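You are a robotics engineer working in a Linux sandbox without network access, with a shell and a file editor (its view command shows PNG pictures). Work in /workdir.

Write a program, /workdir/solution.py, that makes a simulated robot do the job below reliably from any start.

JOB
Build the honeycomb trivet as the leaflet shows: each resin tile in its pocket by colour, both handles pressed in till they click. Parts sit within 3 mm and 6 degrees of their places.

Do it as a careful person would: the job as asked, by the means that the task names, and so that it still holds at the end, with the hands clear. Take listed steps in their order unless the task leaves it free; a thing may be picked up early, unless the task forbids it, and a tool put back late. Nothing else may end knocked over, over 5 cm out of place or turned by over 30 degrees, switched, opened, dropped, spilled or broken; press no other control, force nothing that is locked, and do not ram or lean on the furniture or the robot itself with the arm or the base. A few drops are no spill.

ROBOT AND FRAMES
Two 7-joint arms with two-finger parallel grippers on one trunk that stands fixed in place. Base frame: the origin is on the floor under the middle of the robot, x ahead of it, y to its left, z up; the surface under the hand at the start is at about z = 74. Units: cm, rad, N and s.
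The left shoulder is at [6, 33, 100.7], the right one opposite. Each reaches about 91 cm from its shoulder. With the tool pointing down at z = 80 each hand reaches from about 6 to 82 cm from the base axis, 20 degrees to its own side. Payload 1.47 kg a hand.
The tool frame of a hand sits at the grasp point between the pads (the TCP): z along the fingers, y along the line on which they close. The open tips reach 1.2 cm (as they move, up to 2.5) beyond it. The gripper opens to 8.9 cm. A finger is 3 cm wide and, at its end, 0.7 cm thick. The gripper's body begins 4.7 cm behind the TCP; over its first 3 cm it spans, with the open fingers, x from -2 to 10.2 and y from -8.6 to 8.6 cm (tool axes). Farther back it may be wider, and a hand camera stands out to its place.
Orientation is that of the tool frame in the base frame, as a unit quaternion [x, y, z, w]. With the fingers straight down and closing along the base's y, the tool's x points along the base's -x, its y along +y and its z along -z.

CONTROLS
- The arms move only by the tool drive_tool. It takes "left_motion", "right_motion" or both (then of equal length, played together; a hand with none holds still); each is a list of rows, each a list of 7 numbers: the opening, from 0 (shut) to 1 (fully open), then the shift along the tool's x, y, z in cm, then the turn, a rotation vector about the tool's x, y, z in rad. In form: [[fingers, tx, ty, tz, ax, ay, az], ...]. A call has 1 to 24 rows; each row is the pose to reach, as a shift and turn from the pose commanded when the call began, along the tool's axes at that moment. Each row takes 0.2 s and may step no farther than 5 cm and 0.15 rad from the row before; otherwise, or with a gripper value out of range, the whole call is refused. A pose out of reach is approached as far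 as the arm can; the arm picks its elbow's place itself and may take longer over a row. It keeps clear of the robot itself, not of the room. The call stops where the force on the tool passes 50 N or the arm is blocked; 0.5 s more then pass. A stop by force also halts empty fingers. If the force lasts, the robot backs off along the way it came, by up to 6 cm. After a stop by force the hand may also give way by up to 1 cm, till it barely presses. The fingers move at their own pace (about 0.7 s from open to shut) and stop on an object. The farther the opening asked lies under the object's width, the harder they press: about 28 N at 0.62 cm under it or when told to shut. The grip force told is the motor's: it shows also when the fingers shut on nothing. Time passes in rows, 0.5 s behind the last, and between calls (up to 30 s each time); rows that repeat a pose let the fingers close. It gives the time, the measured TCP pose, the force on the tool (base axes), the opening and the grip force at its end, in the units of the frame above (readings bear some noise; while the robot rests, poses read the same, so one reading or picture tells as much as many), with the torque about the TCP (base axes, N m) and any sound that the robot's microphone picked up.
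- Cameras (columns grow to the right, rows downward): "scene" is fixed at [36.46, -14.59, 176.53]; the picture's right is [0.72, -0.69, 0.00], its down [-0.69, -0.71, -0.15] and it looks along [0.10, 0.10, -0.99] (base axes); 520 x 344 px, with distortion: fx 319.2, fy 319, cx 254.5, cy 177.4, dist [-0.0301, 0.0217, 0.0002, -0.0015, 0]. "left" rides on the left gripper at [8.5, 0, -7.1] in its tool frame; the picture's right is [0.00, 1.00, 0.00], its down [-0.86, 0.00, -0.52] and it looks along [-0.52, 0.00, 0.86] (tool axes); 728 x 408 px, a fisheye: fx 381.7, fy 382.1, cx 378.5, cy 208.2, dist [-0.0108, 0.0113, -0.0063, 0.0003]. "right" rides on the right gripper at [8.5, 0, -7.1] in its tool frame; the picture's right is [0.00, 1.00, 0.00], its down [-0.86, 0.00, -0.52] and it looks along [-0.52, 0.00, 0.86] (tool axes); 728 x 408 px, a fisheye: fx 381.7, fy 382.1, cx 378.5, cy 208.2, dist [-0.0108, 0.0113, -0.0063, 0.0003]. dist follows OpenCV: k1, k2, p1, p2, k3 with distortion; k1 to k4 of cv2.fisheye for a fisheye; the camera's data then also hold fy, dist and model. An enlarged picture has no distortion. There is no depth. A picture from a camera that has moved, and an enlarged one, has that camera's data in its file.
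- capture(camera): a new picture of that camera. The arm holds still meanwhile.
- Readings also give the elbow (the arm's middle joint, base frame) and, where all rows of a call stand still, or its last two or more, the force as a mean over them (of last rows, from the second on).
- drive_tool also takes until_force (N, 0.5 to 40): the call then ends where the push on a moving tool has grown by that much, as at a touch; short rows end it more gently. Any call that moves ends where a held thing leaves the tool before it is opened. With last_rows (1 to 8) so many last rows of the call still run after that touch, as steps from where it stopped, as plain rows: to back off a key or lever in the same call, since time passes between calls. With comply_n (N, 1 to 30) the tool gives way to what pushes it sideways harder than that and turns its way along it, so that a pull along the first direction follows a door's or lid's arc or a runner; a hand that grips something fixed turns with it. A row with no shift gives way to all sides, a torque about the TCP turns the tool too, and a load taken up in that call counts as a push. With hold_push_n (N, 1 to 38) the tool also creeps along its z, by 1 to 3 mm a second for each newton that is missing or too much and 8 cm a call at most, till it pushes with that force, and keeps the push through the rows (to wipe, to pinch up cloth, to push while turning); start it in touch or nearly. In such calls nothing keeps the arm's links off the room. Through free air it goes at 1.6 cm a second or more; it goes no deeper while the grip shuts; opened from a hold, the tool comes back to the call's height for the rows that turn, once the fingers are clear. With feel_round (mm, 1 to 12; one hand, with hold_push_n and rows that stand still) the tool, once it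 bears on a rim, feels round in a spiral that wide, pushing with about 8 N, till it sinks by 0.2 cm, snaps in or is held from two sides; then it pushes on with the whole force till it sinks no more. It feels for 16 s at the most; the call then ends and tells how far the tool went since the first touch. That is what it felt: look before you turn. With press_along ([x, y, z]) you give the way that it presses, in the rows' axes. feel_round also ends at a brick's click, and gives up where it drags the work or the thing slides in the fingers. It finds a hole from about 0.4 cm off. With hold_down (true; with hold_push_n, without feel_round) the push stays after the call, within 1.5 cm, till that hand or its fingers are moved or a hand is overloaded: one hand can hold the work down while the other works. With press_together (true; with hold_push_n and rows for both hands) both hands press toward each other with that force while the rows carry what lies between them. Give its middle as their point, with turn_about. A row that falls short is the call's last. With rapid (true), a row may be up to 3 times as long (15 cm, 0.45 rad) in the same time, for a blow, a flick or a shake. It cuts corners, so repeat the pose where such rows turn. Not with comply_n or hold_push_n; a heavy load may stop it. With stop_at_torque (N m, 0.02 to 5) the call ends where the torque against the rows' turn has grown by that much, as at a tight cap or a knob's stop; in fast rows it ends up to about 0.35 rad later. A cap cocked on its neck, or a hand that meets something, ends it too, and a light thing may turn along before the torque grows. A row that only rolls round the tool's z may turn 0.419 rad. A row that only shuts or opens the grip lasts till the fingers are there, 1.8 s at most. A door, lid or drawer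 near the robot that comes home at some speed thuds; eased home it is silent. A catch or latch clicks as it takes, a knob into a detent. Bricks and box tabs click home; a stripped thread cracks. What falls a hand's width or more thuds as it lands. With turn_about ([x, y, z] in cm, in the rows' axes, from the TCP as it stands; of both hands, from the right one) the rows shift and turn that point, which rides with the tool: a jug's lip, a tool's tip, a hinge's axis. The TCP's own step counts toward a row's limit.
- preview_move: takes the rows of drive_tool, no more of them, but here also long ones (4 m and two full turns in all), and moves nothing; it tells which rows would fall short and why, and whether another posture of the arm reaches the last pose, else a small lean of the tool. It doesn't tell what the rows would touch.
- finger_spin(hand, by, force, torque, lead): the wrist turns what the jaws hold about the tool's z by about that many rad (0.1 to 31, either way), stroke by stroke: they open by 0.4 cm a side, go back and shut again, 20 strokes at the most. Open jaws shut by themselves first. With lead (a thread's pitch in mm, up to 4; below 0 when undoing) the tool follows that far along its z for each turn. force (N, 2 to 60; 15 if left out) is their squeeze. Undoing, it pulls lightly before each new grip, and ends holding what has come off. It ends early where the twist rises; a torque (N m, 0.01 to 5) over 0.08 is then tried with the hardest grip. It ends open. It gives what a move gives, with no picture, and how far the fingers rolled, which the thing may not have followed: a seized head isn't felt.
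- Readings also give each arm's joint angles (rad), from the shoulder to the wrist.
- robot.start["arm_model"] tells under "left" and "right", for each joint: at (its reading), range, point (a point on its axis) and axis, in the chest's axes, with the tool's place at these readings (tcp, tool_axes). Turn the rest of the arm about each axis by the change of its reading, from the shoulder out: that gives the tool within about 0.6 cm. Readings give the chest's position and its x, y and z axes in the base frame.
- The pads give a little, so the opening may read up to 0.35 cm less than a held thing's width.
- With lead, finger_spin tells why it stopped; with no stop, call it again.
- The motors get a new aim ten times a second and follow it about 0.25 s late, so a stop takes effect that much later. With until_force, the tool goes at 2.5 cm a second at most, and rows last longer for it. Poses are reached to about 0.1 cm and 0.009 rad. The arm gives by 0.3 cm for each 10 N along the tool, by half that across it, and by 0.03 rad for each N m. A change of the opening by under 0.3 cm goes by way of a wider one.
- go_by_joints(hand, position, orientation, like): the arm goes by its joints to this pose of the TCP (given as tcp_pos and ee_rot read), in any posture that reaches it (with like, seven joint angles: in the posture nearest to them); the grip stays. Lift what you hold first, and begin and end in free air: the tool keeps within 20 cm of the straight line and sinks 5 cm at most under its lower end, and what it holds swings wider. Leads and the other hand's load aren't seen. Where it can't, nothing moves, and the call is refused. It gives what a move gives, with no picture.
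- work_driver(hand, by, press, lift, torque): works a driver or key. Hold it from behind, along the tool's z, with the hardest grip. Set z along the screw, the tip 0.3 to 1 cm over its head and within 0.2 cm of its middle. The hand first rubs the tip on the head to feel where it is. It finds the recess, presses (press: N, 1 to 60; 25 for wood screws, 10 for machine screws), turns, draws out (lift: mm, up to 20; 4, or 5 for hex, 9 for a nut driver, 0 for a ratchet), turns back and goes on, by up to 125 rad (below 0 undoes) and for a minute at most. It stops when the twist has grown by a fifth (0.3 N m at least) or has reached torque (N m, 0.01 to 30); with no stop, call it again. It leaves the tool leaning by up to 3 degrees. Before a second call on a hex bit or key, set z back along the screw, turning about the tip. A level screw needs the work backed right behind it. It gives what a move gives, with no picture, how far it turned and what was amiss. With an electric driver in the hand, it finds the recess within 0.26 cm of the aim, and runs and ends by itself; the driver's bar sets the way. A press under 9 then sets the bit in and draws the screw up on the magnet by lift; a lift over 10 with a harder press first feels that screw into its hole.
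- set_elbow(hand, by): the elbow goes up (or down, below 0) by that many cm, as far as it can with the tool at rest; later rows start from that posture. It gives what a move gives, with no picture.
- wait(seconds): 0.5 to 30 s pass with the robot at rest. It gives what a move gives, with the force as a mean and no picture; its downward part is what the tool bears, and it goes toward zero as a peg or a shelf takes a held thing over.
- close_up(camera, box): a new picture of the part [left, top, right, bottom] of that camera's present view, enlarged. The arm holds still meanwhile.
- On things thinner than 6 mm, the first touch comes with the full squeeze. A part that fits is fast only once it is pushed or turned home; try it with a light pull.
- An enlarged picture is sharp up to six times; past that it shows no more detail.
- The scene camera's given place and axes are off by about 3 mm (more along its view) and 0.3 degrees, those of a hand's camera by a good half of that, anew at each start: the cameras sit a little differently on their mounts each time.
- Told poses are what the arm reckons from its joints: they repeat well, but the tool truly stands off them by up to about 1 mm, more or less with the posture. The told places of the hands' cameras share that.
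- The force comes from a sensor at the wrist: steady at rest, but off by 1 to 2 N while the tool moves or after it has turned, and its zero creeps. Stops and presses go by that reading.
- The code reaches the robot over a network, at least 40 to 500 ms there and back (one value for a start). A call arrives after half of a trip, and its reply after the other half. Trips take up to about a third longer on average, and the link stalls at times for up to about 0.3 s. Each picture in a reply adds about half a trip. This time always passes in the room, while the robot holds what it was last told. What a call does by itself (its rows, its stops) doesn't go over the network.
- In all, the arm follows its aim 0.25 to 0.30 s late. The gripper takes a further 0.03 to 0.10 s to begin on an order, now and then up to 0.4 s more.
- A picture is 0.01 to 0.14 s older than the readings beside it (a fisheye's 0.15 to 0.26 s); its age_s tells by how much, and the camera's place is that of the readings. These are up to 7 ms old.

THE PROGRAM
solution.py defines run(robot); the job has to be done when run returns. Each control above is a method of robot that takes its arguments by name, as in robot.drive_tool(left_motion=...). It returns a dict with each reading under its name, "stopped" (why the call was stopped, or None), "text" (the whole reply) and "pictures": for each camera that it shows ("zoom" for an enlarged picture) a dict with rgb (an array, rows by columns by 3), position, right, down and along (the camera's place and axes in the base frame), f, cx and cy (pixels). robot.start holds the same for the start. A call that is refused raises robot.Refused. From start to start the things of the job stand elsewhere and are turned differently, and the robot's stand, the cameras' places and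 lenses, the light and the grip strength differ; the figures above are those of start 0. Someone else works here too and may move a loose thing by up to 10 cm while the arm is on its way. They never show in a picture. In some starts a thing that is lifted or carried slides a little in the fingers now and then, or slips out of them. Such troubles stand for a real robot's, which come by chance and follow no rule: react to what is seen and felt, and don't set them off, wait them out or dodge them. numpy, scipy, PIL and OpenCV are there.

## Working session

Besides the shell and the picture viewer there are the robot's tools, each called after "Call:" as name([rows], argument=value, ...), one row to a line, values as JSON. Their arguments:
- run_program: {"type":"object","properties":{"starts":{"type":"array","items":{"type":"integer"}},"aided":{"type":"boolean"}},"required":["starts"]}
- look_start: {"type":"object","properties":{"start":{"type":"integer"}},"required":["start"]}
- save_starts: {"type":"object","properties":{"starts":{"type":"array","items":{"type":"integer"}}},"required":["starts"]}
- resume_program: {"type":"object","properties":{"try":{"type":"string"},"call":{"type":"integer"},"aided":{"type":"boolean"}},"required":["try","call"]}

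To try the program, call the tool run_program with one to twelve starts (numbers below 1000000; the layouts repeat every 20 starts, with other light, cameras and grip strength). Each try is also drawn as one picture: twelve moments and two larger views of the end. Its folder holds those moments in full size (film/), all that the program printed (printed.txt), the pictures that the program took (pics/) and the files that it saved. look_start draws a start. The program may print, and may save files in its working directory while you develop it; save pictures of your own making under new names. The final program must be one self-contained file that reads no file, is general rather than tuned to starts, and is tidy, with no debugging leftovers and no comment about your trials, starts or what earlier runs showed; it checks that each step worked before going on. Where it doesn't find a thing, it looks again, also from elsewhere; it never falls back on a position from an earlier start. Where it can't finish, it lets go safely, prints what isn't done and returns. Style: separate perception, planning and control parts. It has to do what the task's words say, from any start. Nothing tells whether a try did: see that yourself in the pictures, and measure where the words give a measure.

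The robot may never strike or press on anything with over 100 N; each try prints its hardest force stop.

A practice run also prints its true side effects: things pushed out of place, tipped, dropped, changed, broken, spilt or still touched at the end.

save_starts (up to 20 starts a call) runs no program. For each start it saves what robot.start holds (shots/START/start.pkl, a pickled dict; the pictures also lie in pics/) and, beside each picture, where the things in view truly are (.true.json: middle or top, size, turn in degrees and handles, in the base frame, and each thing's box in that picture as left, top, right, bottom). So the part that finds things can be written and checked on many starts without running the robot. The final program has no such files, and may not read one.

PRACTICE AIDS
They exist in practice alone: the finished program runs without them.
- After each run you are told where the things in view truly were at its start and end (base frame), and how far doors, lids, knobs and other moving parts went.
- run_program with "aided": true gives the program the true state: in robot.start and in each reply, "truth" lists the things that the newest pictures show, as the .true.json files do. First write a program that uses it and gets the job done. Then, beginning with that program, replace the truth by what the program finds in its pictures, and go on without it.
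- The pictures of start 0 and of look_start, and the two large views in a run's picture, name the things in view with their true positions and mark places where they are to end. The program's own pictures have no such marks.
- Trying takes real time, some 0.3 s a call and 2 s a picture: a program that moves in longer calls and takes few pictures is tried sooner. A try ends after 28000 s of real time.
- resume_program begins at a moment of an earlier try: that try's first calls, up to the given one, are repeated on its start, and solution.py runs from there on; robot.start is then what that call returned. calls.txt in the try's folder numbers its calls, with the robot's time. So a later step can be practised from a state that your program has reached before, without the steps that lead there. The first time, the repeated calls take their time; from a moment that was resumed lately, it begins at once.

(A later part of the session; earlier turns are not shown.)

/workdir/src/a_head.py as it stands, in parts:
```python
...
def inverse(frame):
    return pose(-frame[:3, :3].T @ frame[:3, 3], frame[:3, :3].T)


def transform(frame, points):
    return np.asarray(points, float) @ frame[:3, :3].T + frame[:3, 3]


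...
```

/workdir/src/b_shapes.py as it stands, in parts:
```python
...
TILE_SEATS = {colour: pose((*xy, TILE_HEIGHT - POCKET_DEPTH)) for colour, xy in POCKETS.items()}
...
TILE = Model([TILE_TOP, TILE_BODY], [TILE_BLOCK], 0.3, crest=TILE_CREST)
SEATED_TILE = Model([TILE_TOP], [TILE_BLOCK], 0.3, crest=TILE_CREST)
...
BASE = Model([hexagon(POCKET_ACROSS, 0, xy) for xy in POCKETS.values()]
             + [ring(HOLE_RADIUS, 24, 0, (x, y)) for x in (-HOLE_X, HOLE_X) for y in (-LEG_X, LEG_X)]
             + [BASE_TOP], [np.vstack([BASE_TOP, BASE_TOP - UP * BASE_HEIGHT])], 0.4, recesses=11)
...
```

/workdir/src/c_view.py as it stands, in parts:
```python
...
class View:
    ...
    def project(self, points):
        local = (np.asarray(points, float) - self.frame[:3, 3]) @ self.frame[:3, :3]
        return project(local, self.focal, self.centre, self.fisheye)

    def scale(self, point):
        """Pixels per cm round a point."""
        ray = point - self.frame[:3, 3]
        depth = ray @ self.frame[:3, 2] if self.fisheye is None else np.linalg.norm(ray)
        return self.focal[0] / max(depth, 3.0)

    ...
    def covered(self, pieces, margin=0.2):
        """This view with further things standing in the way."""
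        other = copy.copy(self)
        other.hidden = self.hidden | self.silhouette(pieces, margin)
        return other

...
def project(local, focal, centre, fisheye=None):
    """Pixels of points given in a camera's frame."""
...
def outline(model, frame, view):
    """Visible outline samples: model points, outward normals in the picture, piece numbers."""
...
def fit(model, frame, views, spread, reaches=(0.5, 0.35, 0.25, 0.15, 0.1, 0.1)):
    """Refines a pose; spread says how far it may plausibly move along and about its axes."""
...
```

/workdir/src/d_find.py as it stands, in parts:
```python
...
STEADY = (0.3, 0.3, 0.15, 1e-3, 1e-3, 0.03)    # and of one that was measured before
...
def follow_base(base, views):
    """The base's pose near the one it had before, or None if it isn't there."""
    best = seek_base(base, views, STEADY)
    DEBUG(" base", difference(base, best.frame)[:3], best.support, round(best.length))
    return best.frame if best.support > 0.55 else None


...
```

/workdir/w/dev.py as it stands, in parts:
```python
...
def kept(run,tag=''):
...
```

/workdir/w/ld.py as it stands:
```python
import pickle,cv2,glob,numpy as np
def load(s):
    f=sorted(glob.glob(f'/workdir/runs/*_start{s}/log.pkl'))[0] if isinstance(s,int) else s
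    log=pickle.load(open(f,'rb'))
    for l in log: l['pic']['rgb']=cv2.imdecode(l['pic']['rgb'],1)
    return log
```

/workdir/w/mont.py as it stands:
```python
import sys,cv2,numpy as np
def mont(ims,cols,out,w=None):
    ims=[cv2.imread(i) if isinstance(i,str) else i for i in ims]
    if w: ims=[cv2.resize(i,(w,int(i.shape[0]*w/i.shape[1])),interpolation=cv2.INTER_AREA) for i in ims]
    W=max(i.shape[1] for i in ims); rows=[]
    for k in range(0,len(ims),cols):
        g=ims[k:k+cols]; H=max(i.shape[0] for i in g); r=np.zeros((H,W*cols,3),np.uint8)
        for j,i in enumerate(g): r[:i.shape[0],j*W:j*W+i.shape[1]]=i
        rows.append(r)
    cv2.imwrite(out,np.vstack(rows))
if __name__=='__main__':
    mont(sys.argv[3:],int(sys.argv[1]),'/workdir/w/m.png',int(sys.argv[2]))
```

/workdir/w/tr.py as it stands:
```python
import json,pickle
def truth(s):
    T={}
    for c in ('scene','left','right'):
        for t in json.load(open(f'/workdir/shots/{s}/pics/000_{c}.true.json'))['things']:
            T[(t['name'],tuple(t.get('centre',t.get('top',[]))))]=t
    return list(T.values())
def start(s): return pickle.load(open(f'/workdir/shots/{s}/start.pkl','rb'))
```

Call:
run_program(starts=[204,215,308,314,305,311,313,316])

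```text
start 204: the program ran to its end; ended at 834 s after 431 calls; force stops 0; side effects: none; picture: runs/016_start204/film.png
truly, at the start (base frame, cm): trivet base middle [55.3, -6.2, 75.3], turned -98.0 degrees; red resin tile middle [66.0, 13.2, 75.9], turned -90.0 degrees; blue resin tile middle [56.3, -28.4, 75.9], turned 2.0 degrees; orange resin tile middle [35.7, 24.9, 75.0], turned 89.0 degrees; green resin tile middle [35.6, 17.2, 75.0], turned -106.0 degrees; black resin tile middle [66.0, -25.2, 75.9], turned -107.0 degrees; purple resin tile middle [37.9, -13.1, 75.0], turned 176.0 degrees; yellow resin tile middle [58.4, 12.9, 75.9], turned 161.0 degrees; walnut handle middle [61.8, 22.0, 77.1], turned -90.0 degrees; walnut handle middle [61.8, -34.0, 77.1], turned -90.0 degrees; four-tile board middle [57.3, 17.5, 74.9], turned -90.0 degrees; orange t-shirt middle [60.3, 38.3, 77.1], its own corners (two of the hem, then the upper outer ends) [[57.0, 37.3, 74.7], [59.9, 36.8, 74.1], [66.5, 29.9, 74.1], [57.9, 48.2, 74.2]], the middle of its top edge [65.0, 41.0, 74.2], 21% lying open; three-tile board middle [57.3, -29.5, 74.9], turned -90.0 degrees; jig jaw middle [49.2, 56.6, 74.6], turned 90.0 degrees; jig jaw middle [57.5, 57.4, 74.6], turned -90.0 degrees
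truly, at the end (base frame, cm): trivet base middle [55.2, -6.2, 75.3], turned -98.0 degrees; red resin tile middle [54.5, -11.7, 76.9], turned -158.0 degrees; blue resin tile middle [59.6, -9.5, 76.9], turned 22.0 degrees; orange resin tile middle [60.4, -4.0, 76.9], turned 82.0 degrees; green resin tile middle [56.0, -0.7, 76.9], turned -99.0 degrees; black resin tile middle [50.9, -2.8, 76.9], turned -98.0 degrees; purple resin tile middle [50.1, -8.3, 76.9], turned -158.0 degrees; yellow resin tile middle [55.3, -6.2, 76.9], turned 142.0 degrees; walnut handle middle [56.7, 4.4, 77.9], turned -98.0 degrees; walnut handle middle [53.7, -16.8, 77.9], turned -98.0 degrees; jig jaw middle [49.2, 56.6, 74.6], turned 90.0 degrees; jig jaw middle [57.5, 57.4, 74.6], turned -90.0 degrees; orange t-shirt middle [60.3, 38.3, 77.1], its own corners (two of the hem, then the upper outer ends) [[57.0, 37.3, 74.7], [59.9, 36.8, 74.1], [66.5, 29.9, 74.1], [57.9, 48.2, 74.2]], the middle of its top edge [65.0, 41.0, 74.2], 21% lying open; pink polishing cloth middle [64.7, -50.2, 76.5], its own corners [[67.6, -60.1, 74.7], [58.9, -56.0, 74.7], [59.2, -40.9, 75.1], [67.1, -44.1, 74.5]], 30% lying open; clamp knob middle [65.0, 57.0, 75.0], turned 90.0 degrees; laundry basket middle [69.0, -50.5, 79.0], turned -90.0 degrees
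Setback: the fingers missed the yellow tile.
Setback: stopped in row 5 (left hand): the held thing left the tool.
The trivet is built.

start 215: the program ran to its end; ended at 613 s after 397 calls; force stops 0; side effects: none; picture: runs/016_start215/film.png
truly, at the start (base frame, cm): trivet base middle [46.2, 9.9, 75.3], turned 6.0 degrees; red resin tile middle [66.0, 28.2, 75.9], turned -90.0 degrees; blue resin tile middle [54.5, -9.4, 75.9], turned 38.0 degrees; orange resin tile middle [38.8, 39.3, 75.0], turned -98.0 degrees; green resin tile middle [38.0, 27.9, 75.0], turned 61.0 degrees; black resin tile middle [66.0, -10.2, 75.9], turned -107.0 degrees; purple resin tile middle [36.4, -12.0, 75.0], turned 155.0 degrees; yellow resin tile middle [57.3, 28.2, 75.9], turned -79.0 degrees; walnut handle middle [61.8, 37.0, 77.1], turned -90.0 degrees; walnut handle middle [61.8, -19.0, 77.1], turned -90.0 degrees; three-tile board middle [57.3, -14.5, 74.9], turned -90.0 degrees; four-tile board middle [57.3, 32.5, 74.9], turned -90.0 degrees; orange t-shirt middle [60.3, 53.3, 77.1], its own corners (two of the hem, then the upper outer ends) [[57.1, 52.3, 74.7], [59.9, 51.7, 74.1], [66.5, 44.9, 74.1], [57.9, 63.2, 74.2]], the middle of its top edge [65.0, 56.0, 74.2], 21% lying open; trivet leaflet middle [83.8, 1.8, 87.3], turned -95.0 degrees; pink polishing cloth middle [64.7, -35.2, 76.5], its own corners [[67.6, -45.1, 74.7], [58.9, -41.0, 74.7], [59.1, -25.9, 75.1], [67.1, -29.2, 74.5]], 30% lying open
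truly, at the end (base frame, cm): trivet base middle [46.2, 9.9, 75.3], turned 6.0 degrees; red resin tile middle [51.7, 10.5, 76.9], turned -54.0 degrees; blue resin tile middle [48.5, 14.9, 76.9], turned 126.0 degrees; orange resin tile middle [42.9, 14.4, 76.9], turned -114.0 degrees; green resin tile middle [40.7, 9.3, 76.9], turned 66.0 degrees; black resin tile middle [44.0, 4.9, 76.9], turned -114.0 degrees; purple resin tile middle [49.4, 5.4, 76.9], turned 126.0 degrees; yellow resin tile middle [46.2, 9.9, 76.9], turned -54.0 degrees; walnut handle middle [56.8, 11.0, 77.9], turned -174.0 degrees; walnut handle middle [35.5, 8.8, 77.9], turned -174.0 degrees; orange t-shirt middle [60.3, 53.3, 77.1], its own corners (two of the hem, then the upper outer ends) [[57.1, 52.3, 74.7], [59.9, 51.7, 74.1], [66.5, 44.9, 74.1], [57.9, 63.2, 74.2]], the middle of its top edge [65.0, 56.0, 74.2], 21% lying open; jig jaw middle [49.2, 71.6, 74.6], turned 90.0 degrees; jig jaw middle [57.5, 72.4, 74.6], turned -90.0 degrees; four-tile board middle [57.3, 32.5, 74.9], turned -90.0 degrees; pink polishing cloth middle [64.7, -35.2, 76.5], its own corners [[67.6, -45.1, 74.7], [58.9, -41.0, 74.7], [59.1, -25.9, 75.1], [67.1, -29.2, 74.5]], 30% lying open; clamp knob middle [65.0, 72.0, 75.0], turned 90.0 degrees
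The trivet is built.

start 308: the program ran to its end; ended at 736 s after 348 calls; force stops 0; side effects: none; picture: runs/016_start308/film.png
truly, at the start (base frame, cm): trivet base middle [40.1, -3.4, 75.3], turned 171.0 degrees; red resin tile middle [66.0, 13.2, 75.9], turned -90.0 degrees; blue resin tile middle [51.0, -26.8, 75.9], turned -80.0 degrees; orange resin tile middle [35.0, 28.0, 75.0], turned -42.0 degrees; green resin tile middle [36.3, 17.0, 75.0], turned 126.0 degrees; black resin tile middle [67.8, -6.1, 75.0], turned 92.0 degrees; purple resin tile middle [43.3, -24.6, 75.6], turned -164.0 degrees; yellow resin tile middle [57.3, 13.2, 75.9], turned -79.0 degrees; walnut handle middle [61.8, 22.0, 77.1], turned -90.0 degrees; walnut handle middle [61.8, -34.0, 77.1], turned -90.0 degrees; three-tile board middle [57.3, -29.5, 74.9], turned -90.0 degrees; four-tile board middle [57.3, 17.5, 74.9], turned -90.0 degrees; orange t-shirt middle [60.3, 38.3, 77.1], its own corners (two of the hem, then the upper outer ends) [[57.0, 37.3, 74.7], [59.9, 36.8, 74.1], [66.5, 29.9, 74.1], [57.9, 48.2, 74.2]], the middle of its top edge [65.0, 41.0, 74.2], 21% lying open
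truly, at the end (base frame, cm): trivet base middle [40.1, -3.4, 75.3], turned 171.0 degrees; red resin tile middle [34.6, -2.6, 76.9], turned -69.0 degrees; blue resin tile middle [36.7, -7.7, 76.9], turned -9.0 degrees; orange resin tile middle [42.1, -8.6, 76.9], turned 52.0 degrees; green resin tile middle [45.5, -4.3, 76.9], turned 111.0 degrees; black resin tile middle [43.5, 1.0, 76.9], turned 172.0 degrees; purple resin tile middle [38.0, 1.7, 76.9], turned -8.0 degrees; yellow resin tile middle [40.1, -3.4, 76.9], turned -69.0 degrees; walnut handle middle [29.5, -1.8, 77.9], turned -9.0 degrees; walnut handle middle [50.6, -5.0, 77.9], turned -9.0 degrees; jig jaw middle [57.5, 57.4, 74.6], turned -90.0 degrees; pink polishing cloth middle [64.7, -50.2, 76.5], its own corners [[67.6, -60.1, 74.7], [58.9, -56.0, 74.7], [59.2, -40.9, 75.1], [67.1, -44.1, 74.5]], 30% lying open; orange t-shirt middle [60.3, 38.3, 77.1], its own corners (two of the hem, then the upper outer ends) [[57.0, 37.3, 74.7], [59.9, 36.8, 74.1], [66.5, 29.9, 74.1], [57.9, 48.2, 74.2]], the middle of its top edge [65.0, 41.0, 74.2], 21% lying open; clamp knob middle [65.0, 57.0, 75.0], turned 90.0 degrees; laundry basket middle [69.0, -50.5, 79.0], turned -90.0 degrees; three-tile board middle [57.3, -29.5, 74.9], turned -90.0 degrees
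The trivet is built.

start 314: the program ran to its end; ended at 591 s after 361 calls; force stops 0; side effects: none; picture: runs/016_start314/film.png
truly, at the start (base frame, cm): trivet base middle [44.7, 8.6, 75.3], turned 180.0 degrees; red resin tile middle [65.0, 9.9, 75.0], turned -84.0 degrees; blue resin tile middle [51.9, -5.6, 75.8], turned 106.0 degrees; orange resin tile middle [46.4, 41.1, 75.7], turned -54.0 degrees; green resin tile middle [48.3, 21.2, 75.0], turned 94.0 degrees; black resin tile middle [66.2, -9.4, 75.9], turned -106.0 degrees; purple resin tile middle [35.9, -5.9, 75.0], turned 133.0 degrees; yellow resin tile middle [57.3, 28.2, 75.9], turned -79.0 degrees; walnut handle middle [61.8, 37.0, 77.1], turned -90.0 degrees; walnut handle middle [62.1, -18.3, 77.1], turned -89.0 degrees; four-tile board middle [57.3, 32.5, 74.9], turned -90.0 degrees; three-tile board middle [57.5, -13.9, 74.9], turned -89.0 degrees; orange t-shirt middle [60.3, 53.3, 77.1], its own corners (two of the hem, then the upper outer ends) [[57.1, 52.3, 74.7], [59.9, 51.7, 74.1], [66.5, 44.9, 74.1], [57.9, 63.2, 74.2]], the middle of its top edge [65.0, 56.0, 74.2], 21% lying open; pink polishing cloth middle [64.7, -35.2, 76.5], its own corners [[67.6, -45.1, 74.7], [58.9, -41.0, 74.7], [59.1, -25.9, 75.1], [67.1, -29.2, 74.5]], 30% lying open; trivet leaflet middle [82.5, 15.4, 87.3], turned -89.0 degrees; laundry basket middle [69.0, -35.5, 79.0], turned -90.0 degrees
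truly, at the end (base frame, cm): trivet base middle [44.7, 8.6, 75.3], turned 180.0 degrees; red resin tile middle [39.3, 8.6, 76.9], turned -60.0 degrees; blue resin tile middle [41.9, 3.8, 76.9], turned 0.0 degrees; orange resin tile middle [47.5, 3.8, 76.9], turned -61.0 degrees; green resin tile middle [50.3, 8.6, 76.9], turned 0.0 degrees; black resin tile middle [47.5, 13.3, 76.9], turned 0.0 degrees; purple resin tile middle [42.1, 13.3, 76.9], turned 120.0 degrees; yellow resin tile middle [44.8, 8.6, 76.9], turned -60.0 degrees; walnut handle middle [34.0, 8.6, 77.9], turned 0.0 degrees; walnut handle middle [55.4, 8.5, 77.9], turned 0.0 degrees; orange t-shirt middle [60.3, 53.3, 77.1], its own corners (two of the hem, then the upper outer ends) [[57.1, 52.3, 74.7], [59.9, 51.7, 74.1], [66.5, 44.9, 74.1], [57.9, 63.2, 74.2]], the middle of its top edge [65.0, 56.0, 74.2], 21% lying open; jig jaw middle [49.2, 71.6, 74.6], turned 90.0 degrees; jig jaw middle [57.5, 72.4, 74.6], turned -90.0 degrees; four-tile board middle [57.3, 32.5, 74.9], turned -90.0 degrees; pink polishing cloth middle [64.7, -35.2, 76.5], its own corners [[67.6, -45.1, 74.7], [58.9, -41.0, 74.7], [59.1, -25.9, 75.1], [67.1, -29.2, 74.5]], 30% lying open; clamp knob middle [65.0, 72.0, 75.0], turned 90.0 degrees
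The trivet is built.

start 305: the program ran to its end; ended at 616 s after 359 calls; force stops 0; side effects: none; picture: runs/016_start305/film.png
truly, at the start (base frame, cm): trivet base middle [65.6, -6.9, 75.3], turned -88.0 degrees; red resin tile middle [76.0, 11.9, 75.9], turned -95.0 degrees; blue resin tile middle [67.3, -25.2, 75.9], turned -76.0 degrees; orange resin tile middle [62.6, 21.7, 75.9], turned -108.0 degrees; green resin tile middle [50.5, 17.2, 75.0], turned 78.0 degrees; black resin tile middle [76.0, -25.2, 75.9], turned -107.0 degrees; purple resin tile middle [47.8, -23.4, 75.0], turned 168.0 degrees; yellow resin tile middle [68.0, 10.9, 75.9], turned 84.0 degrees; walnut handle middle [73.8, 21.1, 76.8], turned 179.0 degrees; walnut handle middle [71.8, -34.0, 77.1], turned -90.0 degrees; three-tile board middle [67.3, -29.5, 74.9], turned -90.0 degrees; four-tile board middle [67.7, 17.0, 74.9], turned -95.0 degrees
truly, at the end (base frame, cm): trivet base middle [65.6, -6.9, 75.3], turned -88.0 degrees; red resin tile middle [65.7, -12.4, 76.9], turned -88.0 degrees; blue resin tile middle [70.5, -9.5, 76.9], turned -88.0 degrees; orange resin tile middle [70.3, -4.0, 76.9], turned -28.0 degrees; green resin tile middle [65.4, -1.4, 76.9], turned 91.0 degrees; black resin tile middle [60.6, -4.3, 76.9], turned 32.0 degrees; purple resin tile middle [61.0, -9.8, 76.9], turned -148.0 degrees; yellow resin tile middle [65.6, -6.9, 76.9], turned 92.0 degrees; walnut handle middle [65.2, 3.8, 77.9], turned 92.0 degrees; walnut handle middle [65.9, -17.6, 77.9], turned -88.0 degrees; jig jaw middle [59.2, 56.7, 74.6], turned 90.0 degrees; jig jaw middle [67.5, 57.4, 74.6], turned -90.0 degrees; orange t-shirt middle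 [70.3, 38.3, 77.1], its own corners (two of the hem, then the upper outer ends) [[67.0, 37.3, 74.7], [69.9, 36.8, 74.1], [76.5, 29.9, 74.1], [67.9, 48.2, 74.2]], the middle of its top edge [75.0, 41.0, 74.2], 21% lying open; pink polishing cloth middle [74.7, -50.2, 76.5], its own corners [[77.6, -60.1, 74.7], [68.9, -56.0, 74.7], [69.2, -40.9, 75.1], [77.1, -44.1, 74.5]], 30% lying open
The trivet is built.

start 311: the program ran to its end; ended at 612 s after 371 calls; force stops 0; side effects: none; picture: runs/016_start311/film.png
truly, at the start (base frame, cm): trivet base middle [54.3, -6.6, 75.3], turned -88.0 degrees; red resin tile middle [73.7, 21.3, 75.0], turned -135.0 degrees; blue resin tile middle [57.3, -25.2, 75.9], turned -76.0 degrees; orange resin tile middle [44.3, 28.8, 75.0], turned 133.0 degrees; green resin tile middle [44.2, 15.0, 75.7], turned 135.0 degrees; black resin tile middle [68.4, -28.6, 75.9], turned -176.0 degrees; purple resin tile middle [49.5, -26.8, 75.9], turned 83.0 degrees; yellow resin tile middle [57.3, 13.2, 75.9], turned -79.0 degrees; walnut handle middle [61.2, 27.9, 75.3], turned -125.0 degrees; walnut handle middle [61.8, -34.0, 77.1], turned -90.0 degrees; three-tile board middle [57.3, -29.5, 74.9], turned -90.0 degrees; four-tile board middle [57.3, 17.5, 74.9], turned -90.0 degrees
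truly, at the end (base frame, cm): trivet base middle [54.3, -6.6, 75.3], turned -88.0 degrees; red resin tile middle [54.5, -12.0, 76.9], turned -88.0 degrees; blue resin tile middle [59.2, -9.2, 76.9], turned -88.0 degrees; orange resin tile middle [59.0, -3.6, 76.9], turned -148.0 degrees; green resin tile middle [54.1, -1.1, 76.9], turned 152.0 degrees; black resin tile middle [49.4, -3.9, 76.9], turned -88.0 degrees; purple resin tile middle [49.7, -9.5, 76.9], turned 152.0 degrees; yellow resin tile middle [54.3, -6.6, 76.9], turned -88.0 degrees; walnut handle middle [54.0, 4.1, 77.9], turned -88.0 degrees; walnut handle middle [54.6, -17.3, 77.9], turned -88.0 degrees; pink polishing cloth middle [64.7, -50.2, 76.5], its own corners [[67.6, -60.1, 74.7], [58.9, -56.0, 74.7], [59.2, -40.9, 75.1], [67.1, -44.1, 74.5]], 30% lying open; orange t-shirt middle [60.3, 38.3, 77.1], its own corners (two of the hem, then the upper outer ends) [[57.0, 37.3, 74.7], [59.9, 36.8, 74.1], [66.6, 30.0, 74.1], [57.9, 48.2, 74.2]], the middle of its top edge [65.0, 41.0, 74.2], 21% lying open; laundry basket middle [69.0, -50.5, 79.0], turned -90.0 degrees; three-tile board middle [57.3, -29.5, 74.9], turned -90.0 degrees; blue polishing cloth middle [73.6, -50.5, 76.4], its own corners [[75.3, -45.0, 74.5], [68.4, -41.6, 74.5], [69.3, -57.5, 74.5], [79.1, -60.1, 74.7]], 31% lying open
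The trivet is built.

start 313: the program ran to its end; ended at 658 s after 409 calls; force stops 0; side effects: none; picture: runs/016_start313/film.png
truly, at the start (base frame, cm): trivet base middle [58.3, 1.1, 75.3], turned 12.0 degrees; red resin tile middle [71.0, 18.2, 75.9], turned -90.0 degrees; blue resin tile middle [62.3, -22.1, 75.9], turned 36.0 degrees; orange resin tile middle [55.1, 28.8, 75.9], turned 154.0 degrees; green resin tile middle [54.5, 19.5, 75.9], turned 5.0 degrees; black resin tile middle [77.2, -30.9, 75.5], turned 89.0 degrees; purple resin tile middle [49.9, -25.7, 75.9], turned 66.0 degrees; yellow resin tile middle [62.3, 18.2, 75.9], turned -79.0 degrees; walnut handle middle [66.8, 27.0, 77.1], turned -90.0 degrees; walnut handle middle [66.8, -29.0, 77.1], turned -90.0 degrees; three-tile board middle [62.3, -24.5, 74.9], turned -90.0 degrees; four-tile board middle [62.3, 22.5, 74.9], turned -90.0 degrees; orange t-shirt middle [65.3, 43.3, 77.1], its own corners (two of the hem, then the upper outer ends) [[62.0, 42.3, 74.7], [64.9, 41.8, 74.1], [71.5, 34.9, 74.1], [62.9, 53.2, 74.2]], the middle of its top edge [70.0, 46.0, 74.2], 21% lying open
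truly, at the end (base frame, cm): trivet base middle [58.3, 1.1, 75.3], turned 12.0 degrees; red resin tile middle [63.7, 2.2, 76.9], turned -49.0 degrees; blue resin tile middle [60.0, 6.4, 76.9], turned 132.0 degrees; orange resin tile middle [54.6, 5.1, 76.9], turned 132.0 degrees; green resin tile middle [52.9, 0.0, 76.9], turned 12.0 degrees; black resin tile middle [56.7, -4.1, 76.9], turned -168.0 degrees; purple resin tile middle [62.0, -3.0, 76.9], turned 72.0 degrees; yellow resin tile middle [58.4, 1.1, 76.9], turned -108.0 degrees; walnut handle middle [68.8, 3.4, 77.9], turned -167.0 degrees; walnut handle middle [47.9, -1.2, 77.9], turned -168.0 degrees; orange t-shirt middle [65.3, 43.3, 77.1], its own corners (two of the hem, then the upper outer ends) [[62.0, 42.3, 74.7], [64.9, 41.8, 74.1], [71.5, 34.9, 74.1], [62.9, 53.2, 74.2]], the middle of its top edge [70.0, 46.0, 74.2], 21% lying open; pink polishing cloth middle [69.7, -45.7, 76.5], its own corners [[72.6, -55.6, 74.7], [63.9, -51.5, 74.7], [64.2, -36.4, 75.1], [72.1, -39.7, 74.5]], 30% lying open; laundry basket middle [74.0, -46.0, 79.0], turned -90.0 degrees
Setback: stopped in row 5 (right hand): the held thing left the tool.
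The trivet is built.

start 316: the program ran to its end; ended at 729 s after 346 calls; force stops 0; side effects: none; picture: runs/016_start316/film.png
truly, at the start (base frame, cm): trivet base middle [59.0, -0.5, 75.3], turned 91.0 degrees; red resin tile middle [73.7, 11.2, 75.0], turned -51.0 degrees; blue resin tile middle [67.3, -20.2, 75.9], turned -76.0 degrees; orange resin tile middle [54.3, 30.2, 75.8], turned 128.0 degrees; green resin tile middle [50.0, 18.6, 75.0], turned -121.0 degrees; black resin tile middle [76.2, -9.2, 75.0], turned -40.0 degrees; purple resin tile middle [51.9, -26.5, 75.0], turned -113.0 degrees; yellow resin tile middle [60.7, 19.4, 75.9], turned -73.0 degrees; walnut handle middle [71.8, 27.0, 77.1], turned -90.0 degrees; walnut handle middle [71.8, -29.0, 77.1], turned -90.0 degrees; four-tile board middle [67.3, 22.5, 74.9], turned -90.0 degrees; three-tile board middle [67.3, -24.5, 74.9], turned -90.0 degrees
truly, at the end (base frame, cm): trivet base middle [59.0, -0.5, 75.3], turned 91.0 degrees; red resin tile middle [59.0, 5.0, 76.9], turned 31.0 degrees; blue resin tile middle [54.3, 2.1, 76.9], turned -89.0 degrees; orange resin tile middle [54.4, -3.3, 76.9], turned -89.0 degrees; green resin tile middle [59.2, -6.0, 76.9], turned -149.0 degrees; black resin tile middle [63.9, -3.1, 76.9], turned -89.0 degrees; purple resin tile middle [63.8, 2.4, 76.9], turned -29.0 degrees; yellow resin tile middle [59.1, -0.5, 76.9], turned -89.0 degrees; walnut handle middle [58.8, 10.2, 77.9], turned -89.0 degrees; walnut handle middle [59.3, -11.2, 77.9], turned -89.0 degrees; jig jaw middle [59.2, 61.7, 74.6], turned 90.0 degrees; jig jaw middle [67.5, 62.4, 74.6], turned -90.0 degrees; orange t-shirt middle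 [70.3, 43.3, 77.1], its own corners (two of the hem, then the upper outer ends) [[67.0, 42.3, 74.7], [69.9, 41.8, 74.1], [76.5, 34.9, 74.1], [67.9, 53.2, 74.2]], the middle of its top edge [75.0, 46.0, 74.2], 21% lying open; pink polishing cloth middle [74.7, -45.2, 76.5], its own corners [[77.6, -55.1, 74.7], [68.9, -51.0, 74.7], [69.2, -35.9, 75.1], [77.1, -39.1, 74.5]], 30% lying open
The trivet is built.
```

```bash
cd /workdir; grep Mem /tmp/mem.log | awk '{printf "%s ", $3}'; echo; sed -n 60,66p /tmp/mem.log; for r in runs/016_*; do echo "== $r $(tail -1 $r/calls.txt)"; grep -E "Setback|snag|slid|worked|press|short|  at |False" $r/debug.txt | cut -c1-150; done; grep -n -B8 -A14 "fingers missed" runs/016_start204/debug.txt | cut -c1-170
```

```text
== runs/016_start204 431 834.0 s drive_tool
Setback: the fingers missed the yellow tile.
yellow tile False [55.61 14.46 78.77] 1.49 0.23 [0.   0.46]
Setback: stopped in row 5 (left hand): the held thing left the tool.
 press [-0.01 -0.06 -0.02  0.    0.   -0.  ] [0. 0. 0. 0. 0. 0.]
 press [ 0.04 -0.03  0.03  0.    0.   -0.  ] [0. 0. 0. 0. 0. 0.]
== runs/016_start215 397 612.5 s drive_tool
 press [-0.06 -0.04  0.08  0.   -0.    0.  ] [0. 0. 0. 0. 0. 0.]
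 press [-0.04 -0.03  0.08  0.    0.   -0.  ] [0. 0. 0. 0. 0. 0.]
  at red tile [ 0.05 -0.03 -0.01 -0.   -0.    0.  ] 0.72
 press [-0.   -0.04  0.04 -0.    0.   -0.  ] [0. 0. 0. 0. 0. 0.]
  at red tile [ 0.03 -0.03 -0.   -0.   -0.   -0.  ] 0.71
  at red tile [ 0.04 -0.03 -0.   -0.   -0.   -0.  ] 0.7
== runs/016_start305 359 616.2 s drive_tool
 press [-0.   -0.03  0.12  0.    0.   -0.  ] [0. 0. 0. 0. 0. 0.]
 press [-0.04 -0.1   0.12 -0.   -0.    0.01] [0. 0. 0. 0. 0. 0.]
== runs/016_start308 348 736.0 s drive_tool
 press [-0.03 -0.    0.03 -0.   -0.   -0.  ] [0. 0. 0. 0. 0. 0.]
== runs/016_start311 371 611.5 s go_by_joints
 press [-0.03 -0.    0.14  0.   -0.01 -0.  ] [0. 0. 0. 0. 0. 0.]
 press [ 0.01 -0.03  0.13 -0.    0.   -0.  ] [0. 0. 0. 0. 0. 0.]
== runs/016_start313 409 658.2 s drive_tool
 press [ 0.01 -0.   -0.02 -0.   -0.   -0.  ] [0. 0. 0. 0. 0. 0.]
 press [-0.01  0.    0.05 -0.   -0.    0.  ] [0. 0. 0. 0. 0. 0.]
Setback: stopped in row 5 (right hand): the held thing left the tool.
  at black tile [ 0.08 -0.06 -0.11 -0.   -0.   -0.02] 0.53
  at black tile [-0.05  0.04  0.01  0.   -0.   -0.01] 0.61
 press [-0.04 -0.08  0.04 -0.   -0.    0.  ] [0. 0. 0. 0. 0. 0.]
  at black tile [-0.06  0.04  0.03 -0.   -0.   -0.01] 0.63
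  at black tile [ 0.07 -0.04 -0.08 -0.   -0.   -0.03] 0.48
  at black tile [-0.05  0.03  0.05 -0.   -0.   -0.01] 0.61
 press [ 0.   -0.08 -0.69  0.    0.   -0.  ] [0. 0. 0. 0. 0. 0.]
 slid [-0.07 -0.12 -0.68  0.   -0.01 -0.  ]
 worked [-0.02 -0.12  0.03 -0.   -0.   -0.  ]
== runs/016_start314 361 591.0 s drive_tool
 press [-0.02 -0.05 -0.01 -0.   -0.   -0.  ] [0. 0. 0. 0. 0. 0.]
 press [-0.04 -0.02  0.06 -0.   -0.   -0.  ] [0. 0. 0. 0. 0. 0.]
== runs/016_start316 346 728.7 s drive_tool
 press [-0.03 -0.03  0.09  0.    0.   -0.  ] [0. 0. 0. 0. 0. 0.]
7-yellow tile True [58.48 12.96 76.89] 0.0 0.86 [1. 1.]
8-purple tile True [ 37.89 -13.06  76.  ] 0.0 0.91 [1. 1.]
9-black tile True [ 66.02 -25.16  76.88] 0.0 0.99 [1. 1.]
10-blue tile True [ 56.32 -28.35  76.88] 0.0 1.0 [1. 1.]
11-handle True [ 61.82 -33.95  78.98] 0.0 0.98 [1. 1.]
12-> yellow tile left lean 0.0 0.0 0.31
13- pre [-0.11  0.11 -0.02 -0.   -0.    0.  ] 0.97 32
14- grip 4.0 [ 0.01  0.04 -0.07]
15:Setback: the fingers missed the yellow tile.
16-yellow tile False [55.61 14.46 78.77] 1.49 0.23 [0.   0.46]
17- base [-0.05 -0.05  0.01] 0.99 426
18-yellow tile True [53.14 15.21 76.86] 0.0 0.79 [1. 1.]
19-> yellow tile left lean 0.0 0.0 0.31
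20- pre [-0.12  0.1   0.01 -0.   -0.    0.  ] 0.9 32
21- grip 4.79 [ 0.01 -0.04 -0.02]
22-  ~ drive_tool None stopped in row 5 (left hand): the held thing left the tool; the commanded pose is now the measured one
23-Setback: stopped in row 5 (left hand): the held thing left the tool.
24-yellow tile True [53.66 14.12 76.89] 0.01 0.91 [1. 1.]
25-> yellow tile left lean 0.01 0.0 0.31
26- pre [-0.1   0.1  -0.06 -0.   -0.    0.  ] 0.92 32
27- grip 4.79 [-0.03 -0.03 -0.05]
28- held [ 0.05  0.08  0.06 -0.   -0.    0.  ] 1.0 17
29- base [ 0.03 -0.01  0.02] 0.94 230
```

View /workdir/runs/016_start204/film.png

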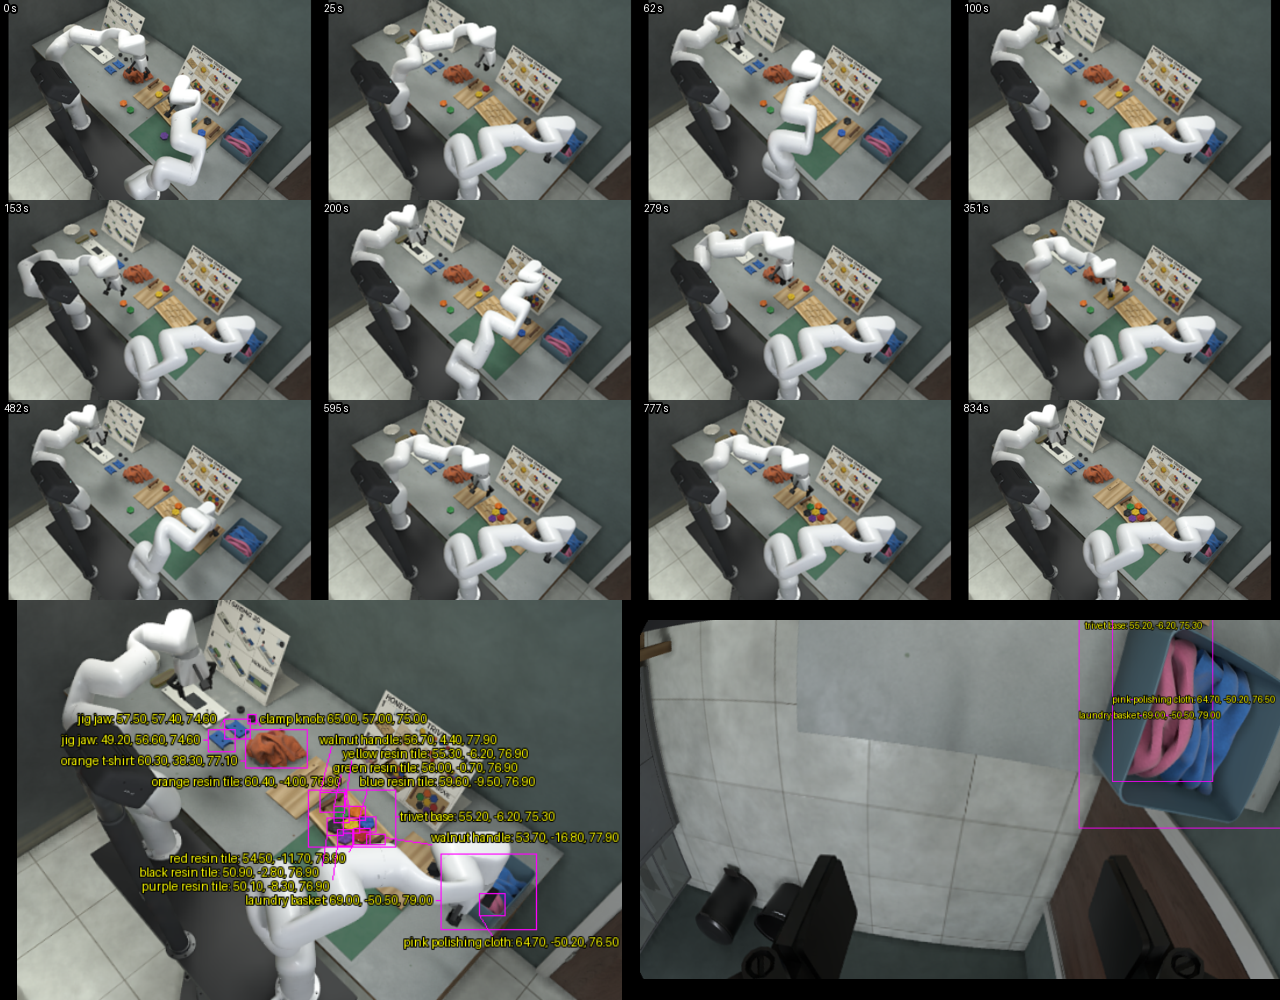

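```bash
cd /workdir; cat /tmp/mem.log | head; sed -n '/> black/,$p' runs/016_start313/debug.txt | cut -c1-150; ls runs/016_start313 | tr '\n' ' '
```

```text
bash: line 94: setsid: command not found
> black tile right lean 0.59 0.0 1.86
 pre [-0.04  0.03 -0.11  0.    0.   -0.  ] 1.0 33
 grip 4.8 [ 0.01 -0.01  0.01]
  ~ drive_tool None stopped in row 5 (right hand): the held thing left the tool; the commanded pose is now the measured one
Setback: stopped in row 5 (right hand): the held thing left the tool.
black tile True [ 78.15 -29.22  76.  ] 0.0 0.86 [0.93 1.  ]
> black tile right lean 0.42 0.0 2.92
 pre [-0.04  0.04 -0.02 -0.   -0.   -0.  ] 0.92 33
 grip 4.8 [-0.   -0.05  0.02]
 held [ 0.07  0.34 -0.58  0.04  0.    0.  ] 0.91 20
 base [0.03 0.05 0.1 ] 0.94 102
 in [ 0.08 -0.02  0.02  0.    0.    0.  ] 0.0
 base [-0.03 -0.03 -0.01] 0.99 224
  at black tile [ 0.08 -0.06 -0.11 -0.   -0.   -0.02] 0.53
> green tile left lean 0.0 0.63 2.65
 pre [ 0.03  0.05 -0.03  0.    0.   -0.  ] 1.0 32
 grip 4.8 [ 0.05  0.   -0.06]
 held [-0.06  0.    0.02  0.    0.   -0.  ] 0.99 19
 base [-0.01 -0.11  0.  ] 0.98 108
 in [ 0.03 -0.04 -0.53 -0.    0.   -0.  ] 0.5
 base [-0.04 -0.06  0.  ] 0.99 185
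  at black tile [-0.05  0.04  0.01  0.   -0.   -0.01] 0.61
 press [-0.04 -0.08  0.04 -0.   -0.    0.  ] [0. 0. 0. 0. 0. 0.]
 base [-0.01  0.   -0.01] 0.99 184
  at black tile [-0.06  0.04  0.03 -0.   -0.   -0.01] 0.63
> handle right lean 0.15 0.0 0.59
 pre [ 0.05  0.   -0.07 -0.   -0.   -0.  ] 0.99 21
 grip 1.6 [ 0.03  0.02 -0.01]
 held [-0.01  0.07 -0.04  0.    0.   -0.01] 1.0 7
 base [0.09 0.15 0.02] 1.0 80
  ~ drive_tool snap stopped in row 9 (right hand): the force on the tool changed by as much as was asked; the commanded pose now lies on the row's lin
 touch [-0.04  0.01 -0.01  0.   -0.    0.  ]
 base [-0.02  0.02 -0.04] 1.0 174
  at black tile [ 0.07 -0.04 -0.08 -0.   -0.   -0.03] 0.48
 base [-0.03 -0.16  0.01] 0.99 172
  at black tile [-0.05  0.03  0.05 -0.   -0.   -0.01] 0.61
 press [ 0.   -0.08 -0.69  0.    0.   -0.  ] [0. 0. 0. 0. 0. 0.]
 slid [-0.07 -0.12 -0.68  0.   -0.01 -0.  ]
  ~ drive_tool None stopped in row 3 (left hand): it sank and bears again, or is held from two sides; the commanded pose is now the measured one
 worked [-0.02 -0.12  0.03 -0.   -0.   -0.  ]
 base [-0.01 -0.01  0.02] 1.0 170
> handle left lean 0.15 0.0 0.23
 pre [ 0.03 -0.06  0.   -0.   -0.    0.  ] 1.0 21
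 grip 1.6 [-0.03  0.05  0.05]
 held [ 0.02  0.08 -0.01  0.   -0.   -0.  ] 0.96 7
 base [ 0.04  0.02 -0.06] 0.99 72
 touch [ 0.03 -0.03 -0.42 -0.    0.    0.  ]
  ~ drive_tool snap stopped in row 3 (left hand): it sank and bears again, or is held from two sides; the commanded pose is now the measured one
 in [-0.04 -0.05 -0.02 -0.   -0.    0.  ]
 base [-0.03 -0.03  0.05] 1.0 148
The trivet is built.
calls.txt debug.txt film film.png k000_survey.pkl k001_cal.pkl k002_cal.pkl k003_exam.pkl k004_exam.pkl k005_exam.pkl k006_exam.pkl k007_exam.pkl k008_exam.pkl k009_exam.pkl k010_exam.pkl k011_exam.pkl k012_pre.pkl k013_held.pkl k014_check.pkl k015_check.pkl k016_pre.pkl k017_held.pkl k018_check.pkl k019_pre.pkl k020_held.pkl k021_held.pkl k022_check.pkl k023_pre.pkl k024_held.pkl k025_check.pkl k026_check.pkl k027_pre.pkl k028_held.pkl k029_check.pkl k030_pre.pkl k031_exam.pkl k032_pre.pkl k033_held.pkl k034_check.pkl k035_pre.pkl k036_held.pkl k037_check.pkl k038_check.pkl k039_pre.pkl k040_held.pkl k041_check.pkl k042_check.pkl k043_check.pkl k044_pre.pkl k045_held.pkl k046_check.pkl pics printed.txt solution.py 
```

```bash
cd /workdir/w; cat > t23.py <<'E'
from dev import *
K={k['file'][:4]:k for k in kept('016_start313','check')+kept('016_start313','held')}
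def crop(v,p,r,im):
    c=v.project(p); h=r*v.scale(p); M=np.array([[250/h,0,250-c[0]*250/h],[0,250/h,250-c[1]*250/h]]); return cv2.warpAffine(im,M,(500,500),flags=cv2.INTER_CUBIC),M
def show(v,fr,model=SEATED_TILE,more=[]):
    im,M=crop(v,fr[:3,3],5,(255*(v.rgb[:,:,::-1]/255.)**.6).astype(np.uint8))
    for f,col in [(fr,(0,255,0))]+[(m,(0,0,255)) for m in more]:
        for p in v.project(transform(f,outline(model,f,v)[0])): cv2.circle(im,tuple((M@[*p,1]).astype(int)),2,col,-1)
    return im
ims=[]
k=K['k033']; ims.append(show(k['views'][0],k['frame'],TILE,[k['guess']]))
for n in ('k034','k042','k043'):
    k=K[n]; base=follow_base(k['base'],[v.covered(k['blocks']) for v in k['views']])
    for v in k['views']:
        seen=fit(BASE,base,[v.covered(k['blocks'])],STEADY,(.2,.1,.1)); v.frame=base@inverse(seen.frame)@v.frame
        ims.append(show(v,base@TILE_SEATS['black']))
ims.append(ims[0]*0)
cv2.imwrite('/tmp/a.png',np.vstack([np.hstack(ims[:4]),np.hstack(ims[4:])]))
E
OMP_NUM_THREADS=1 python t23.py
```

```text
(no output)
```

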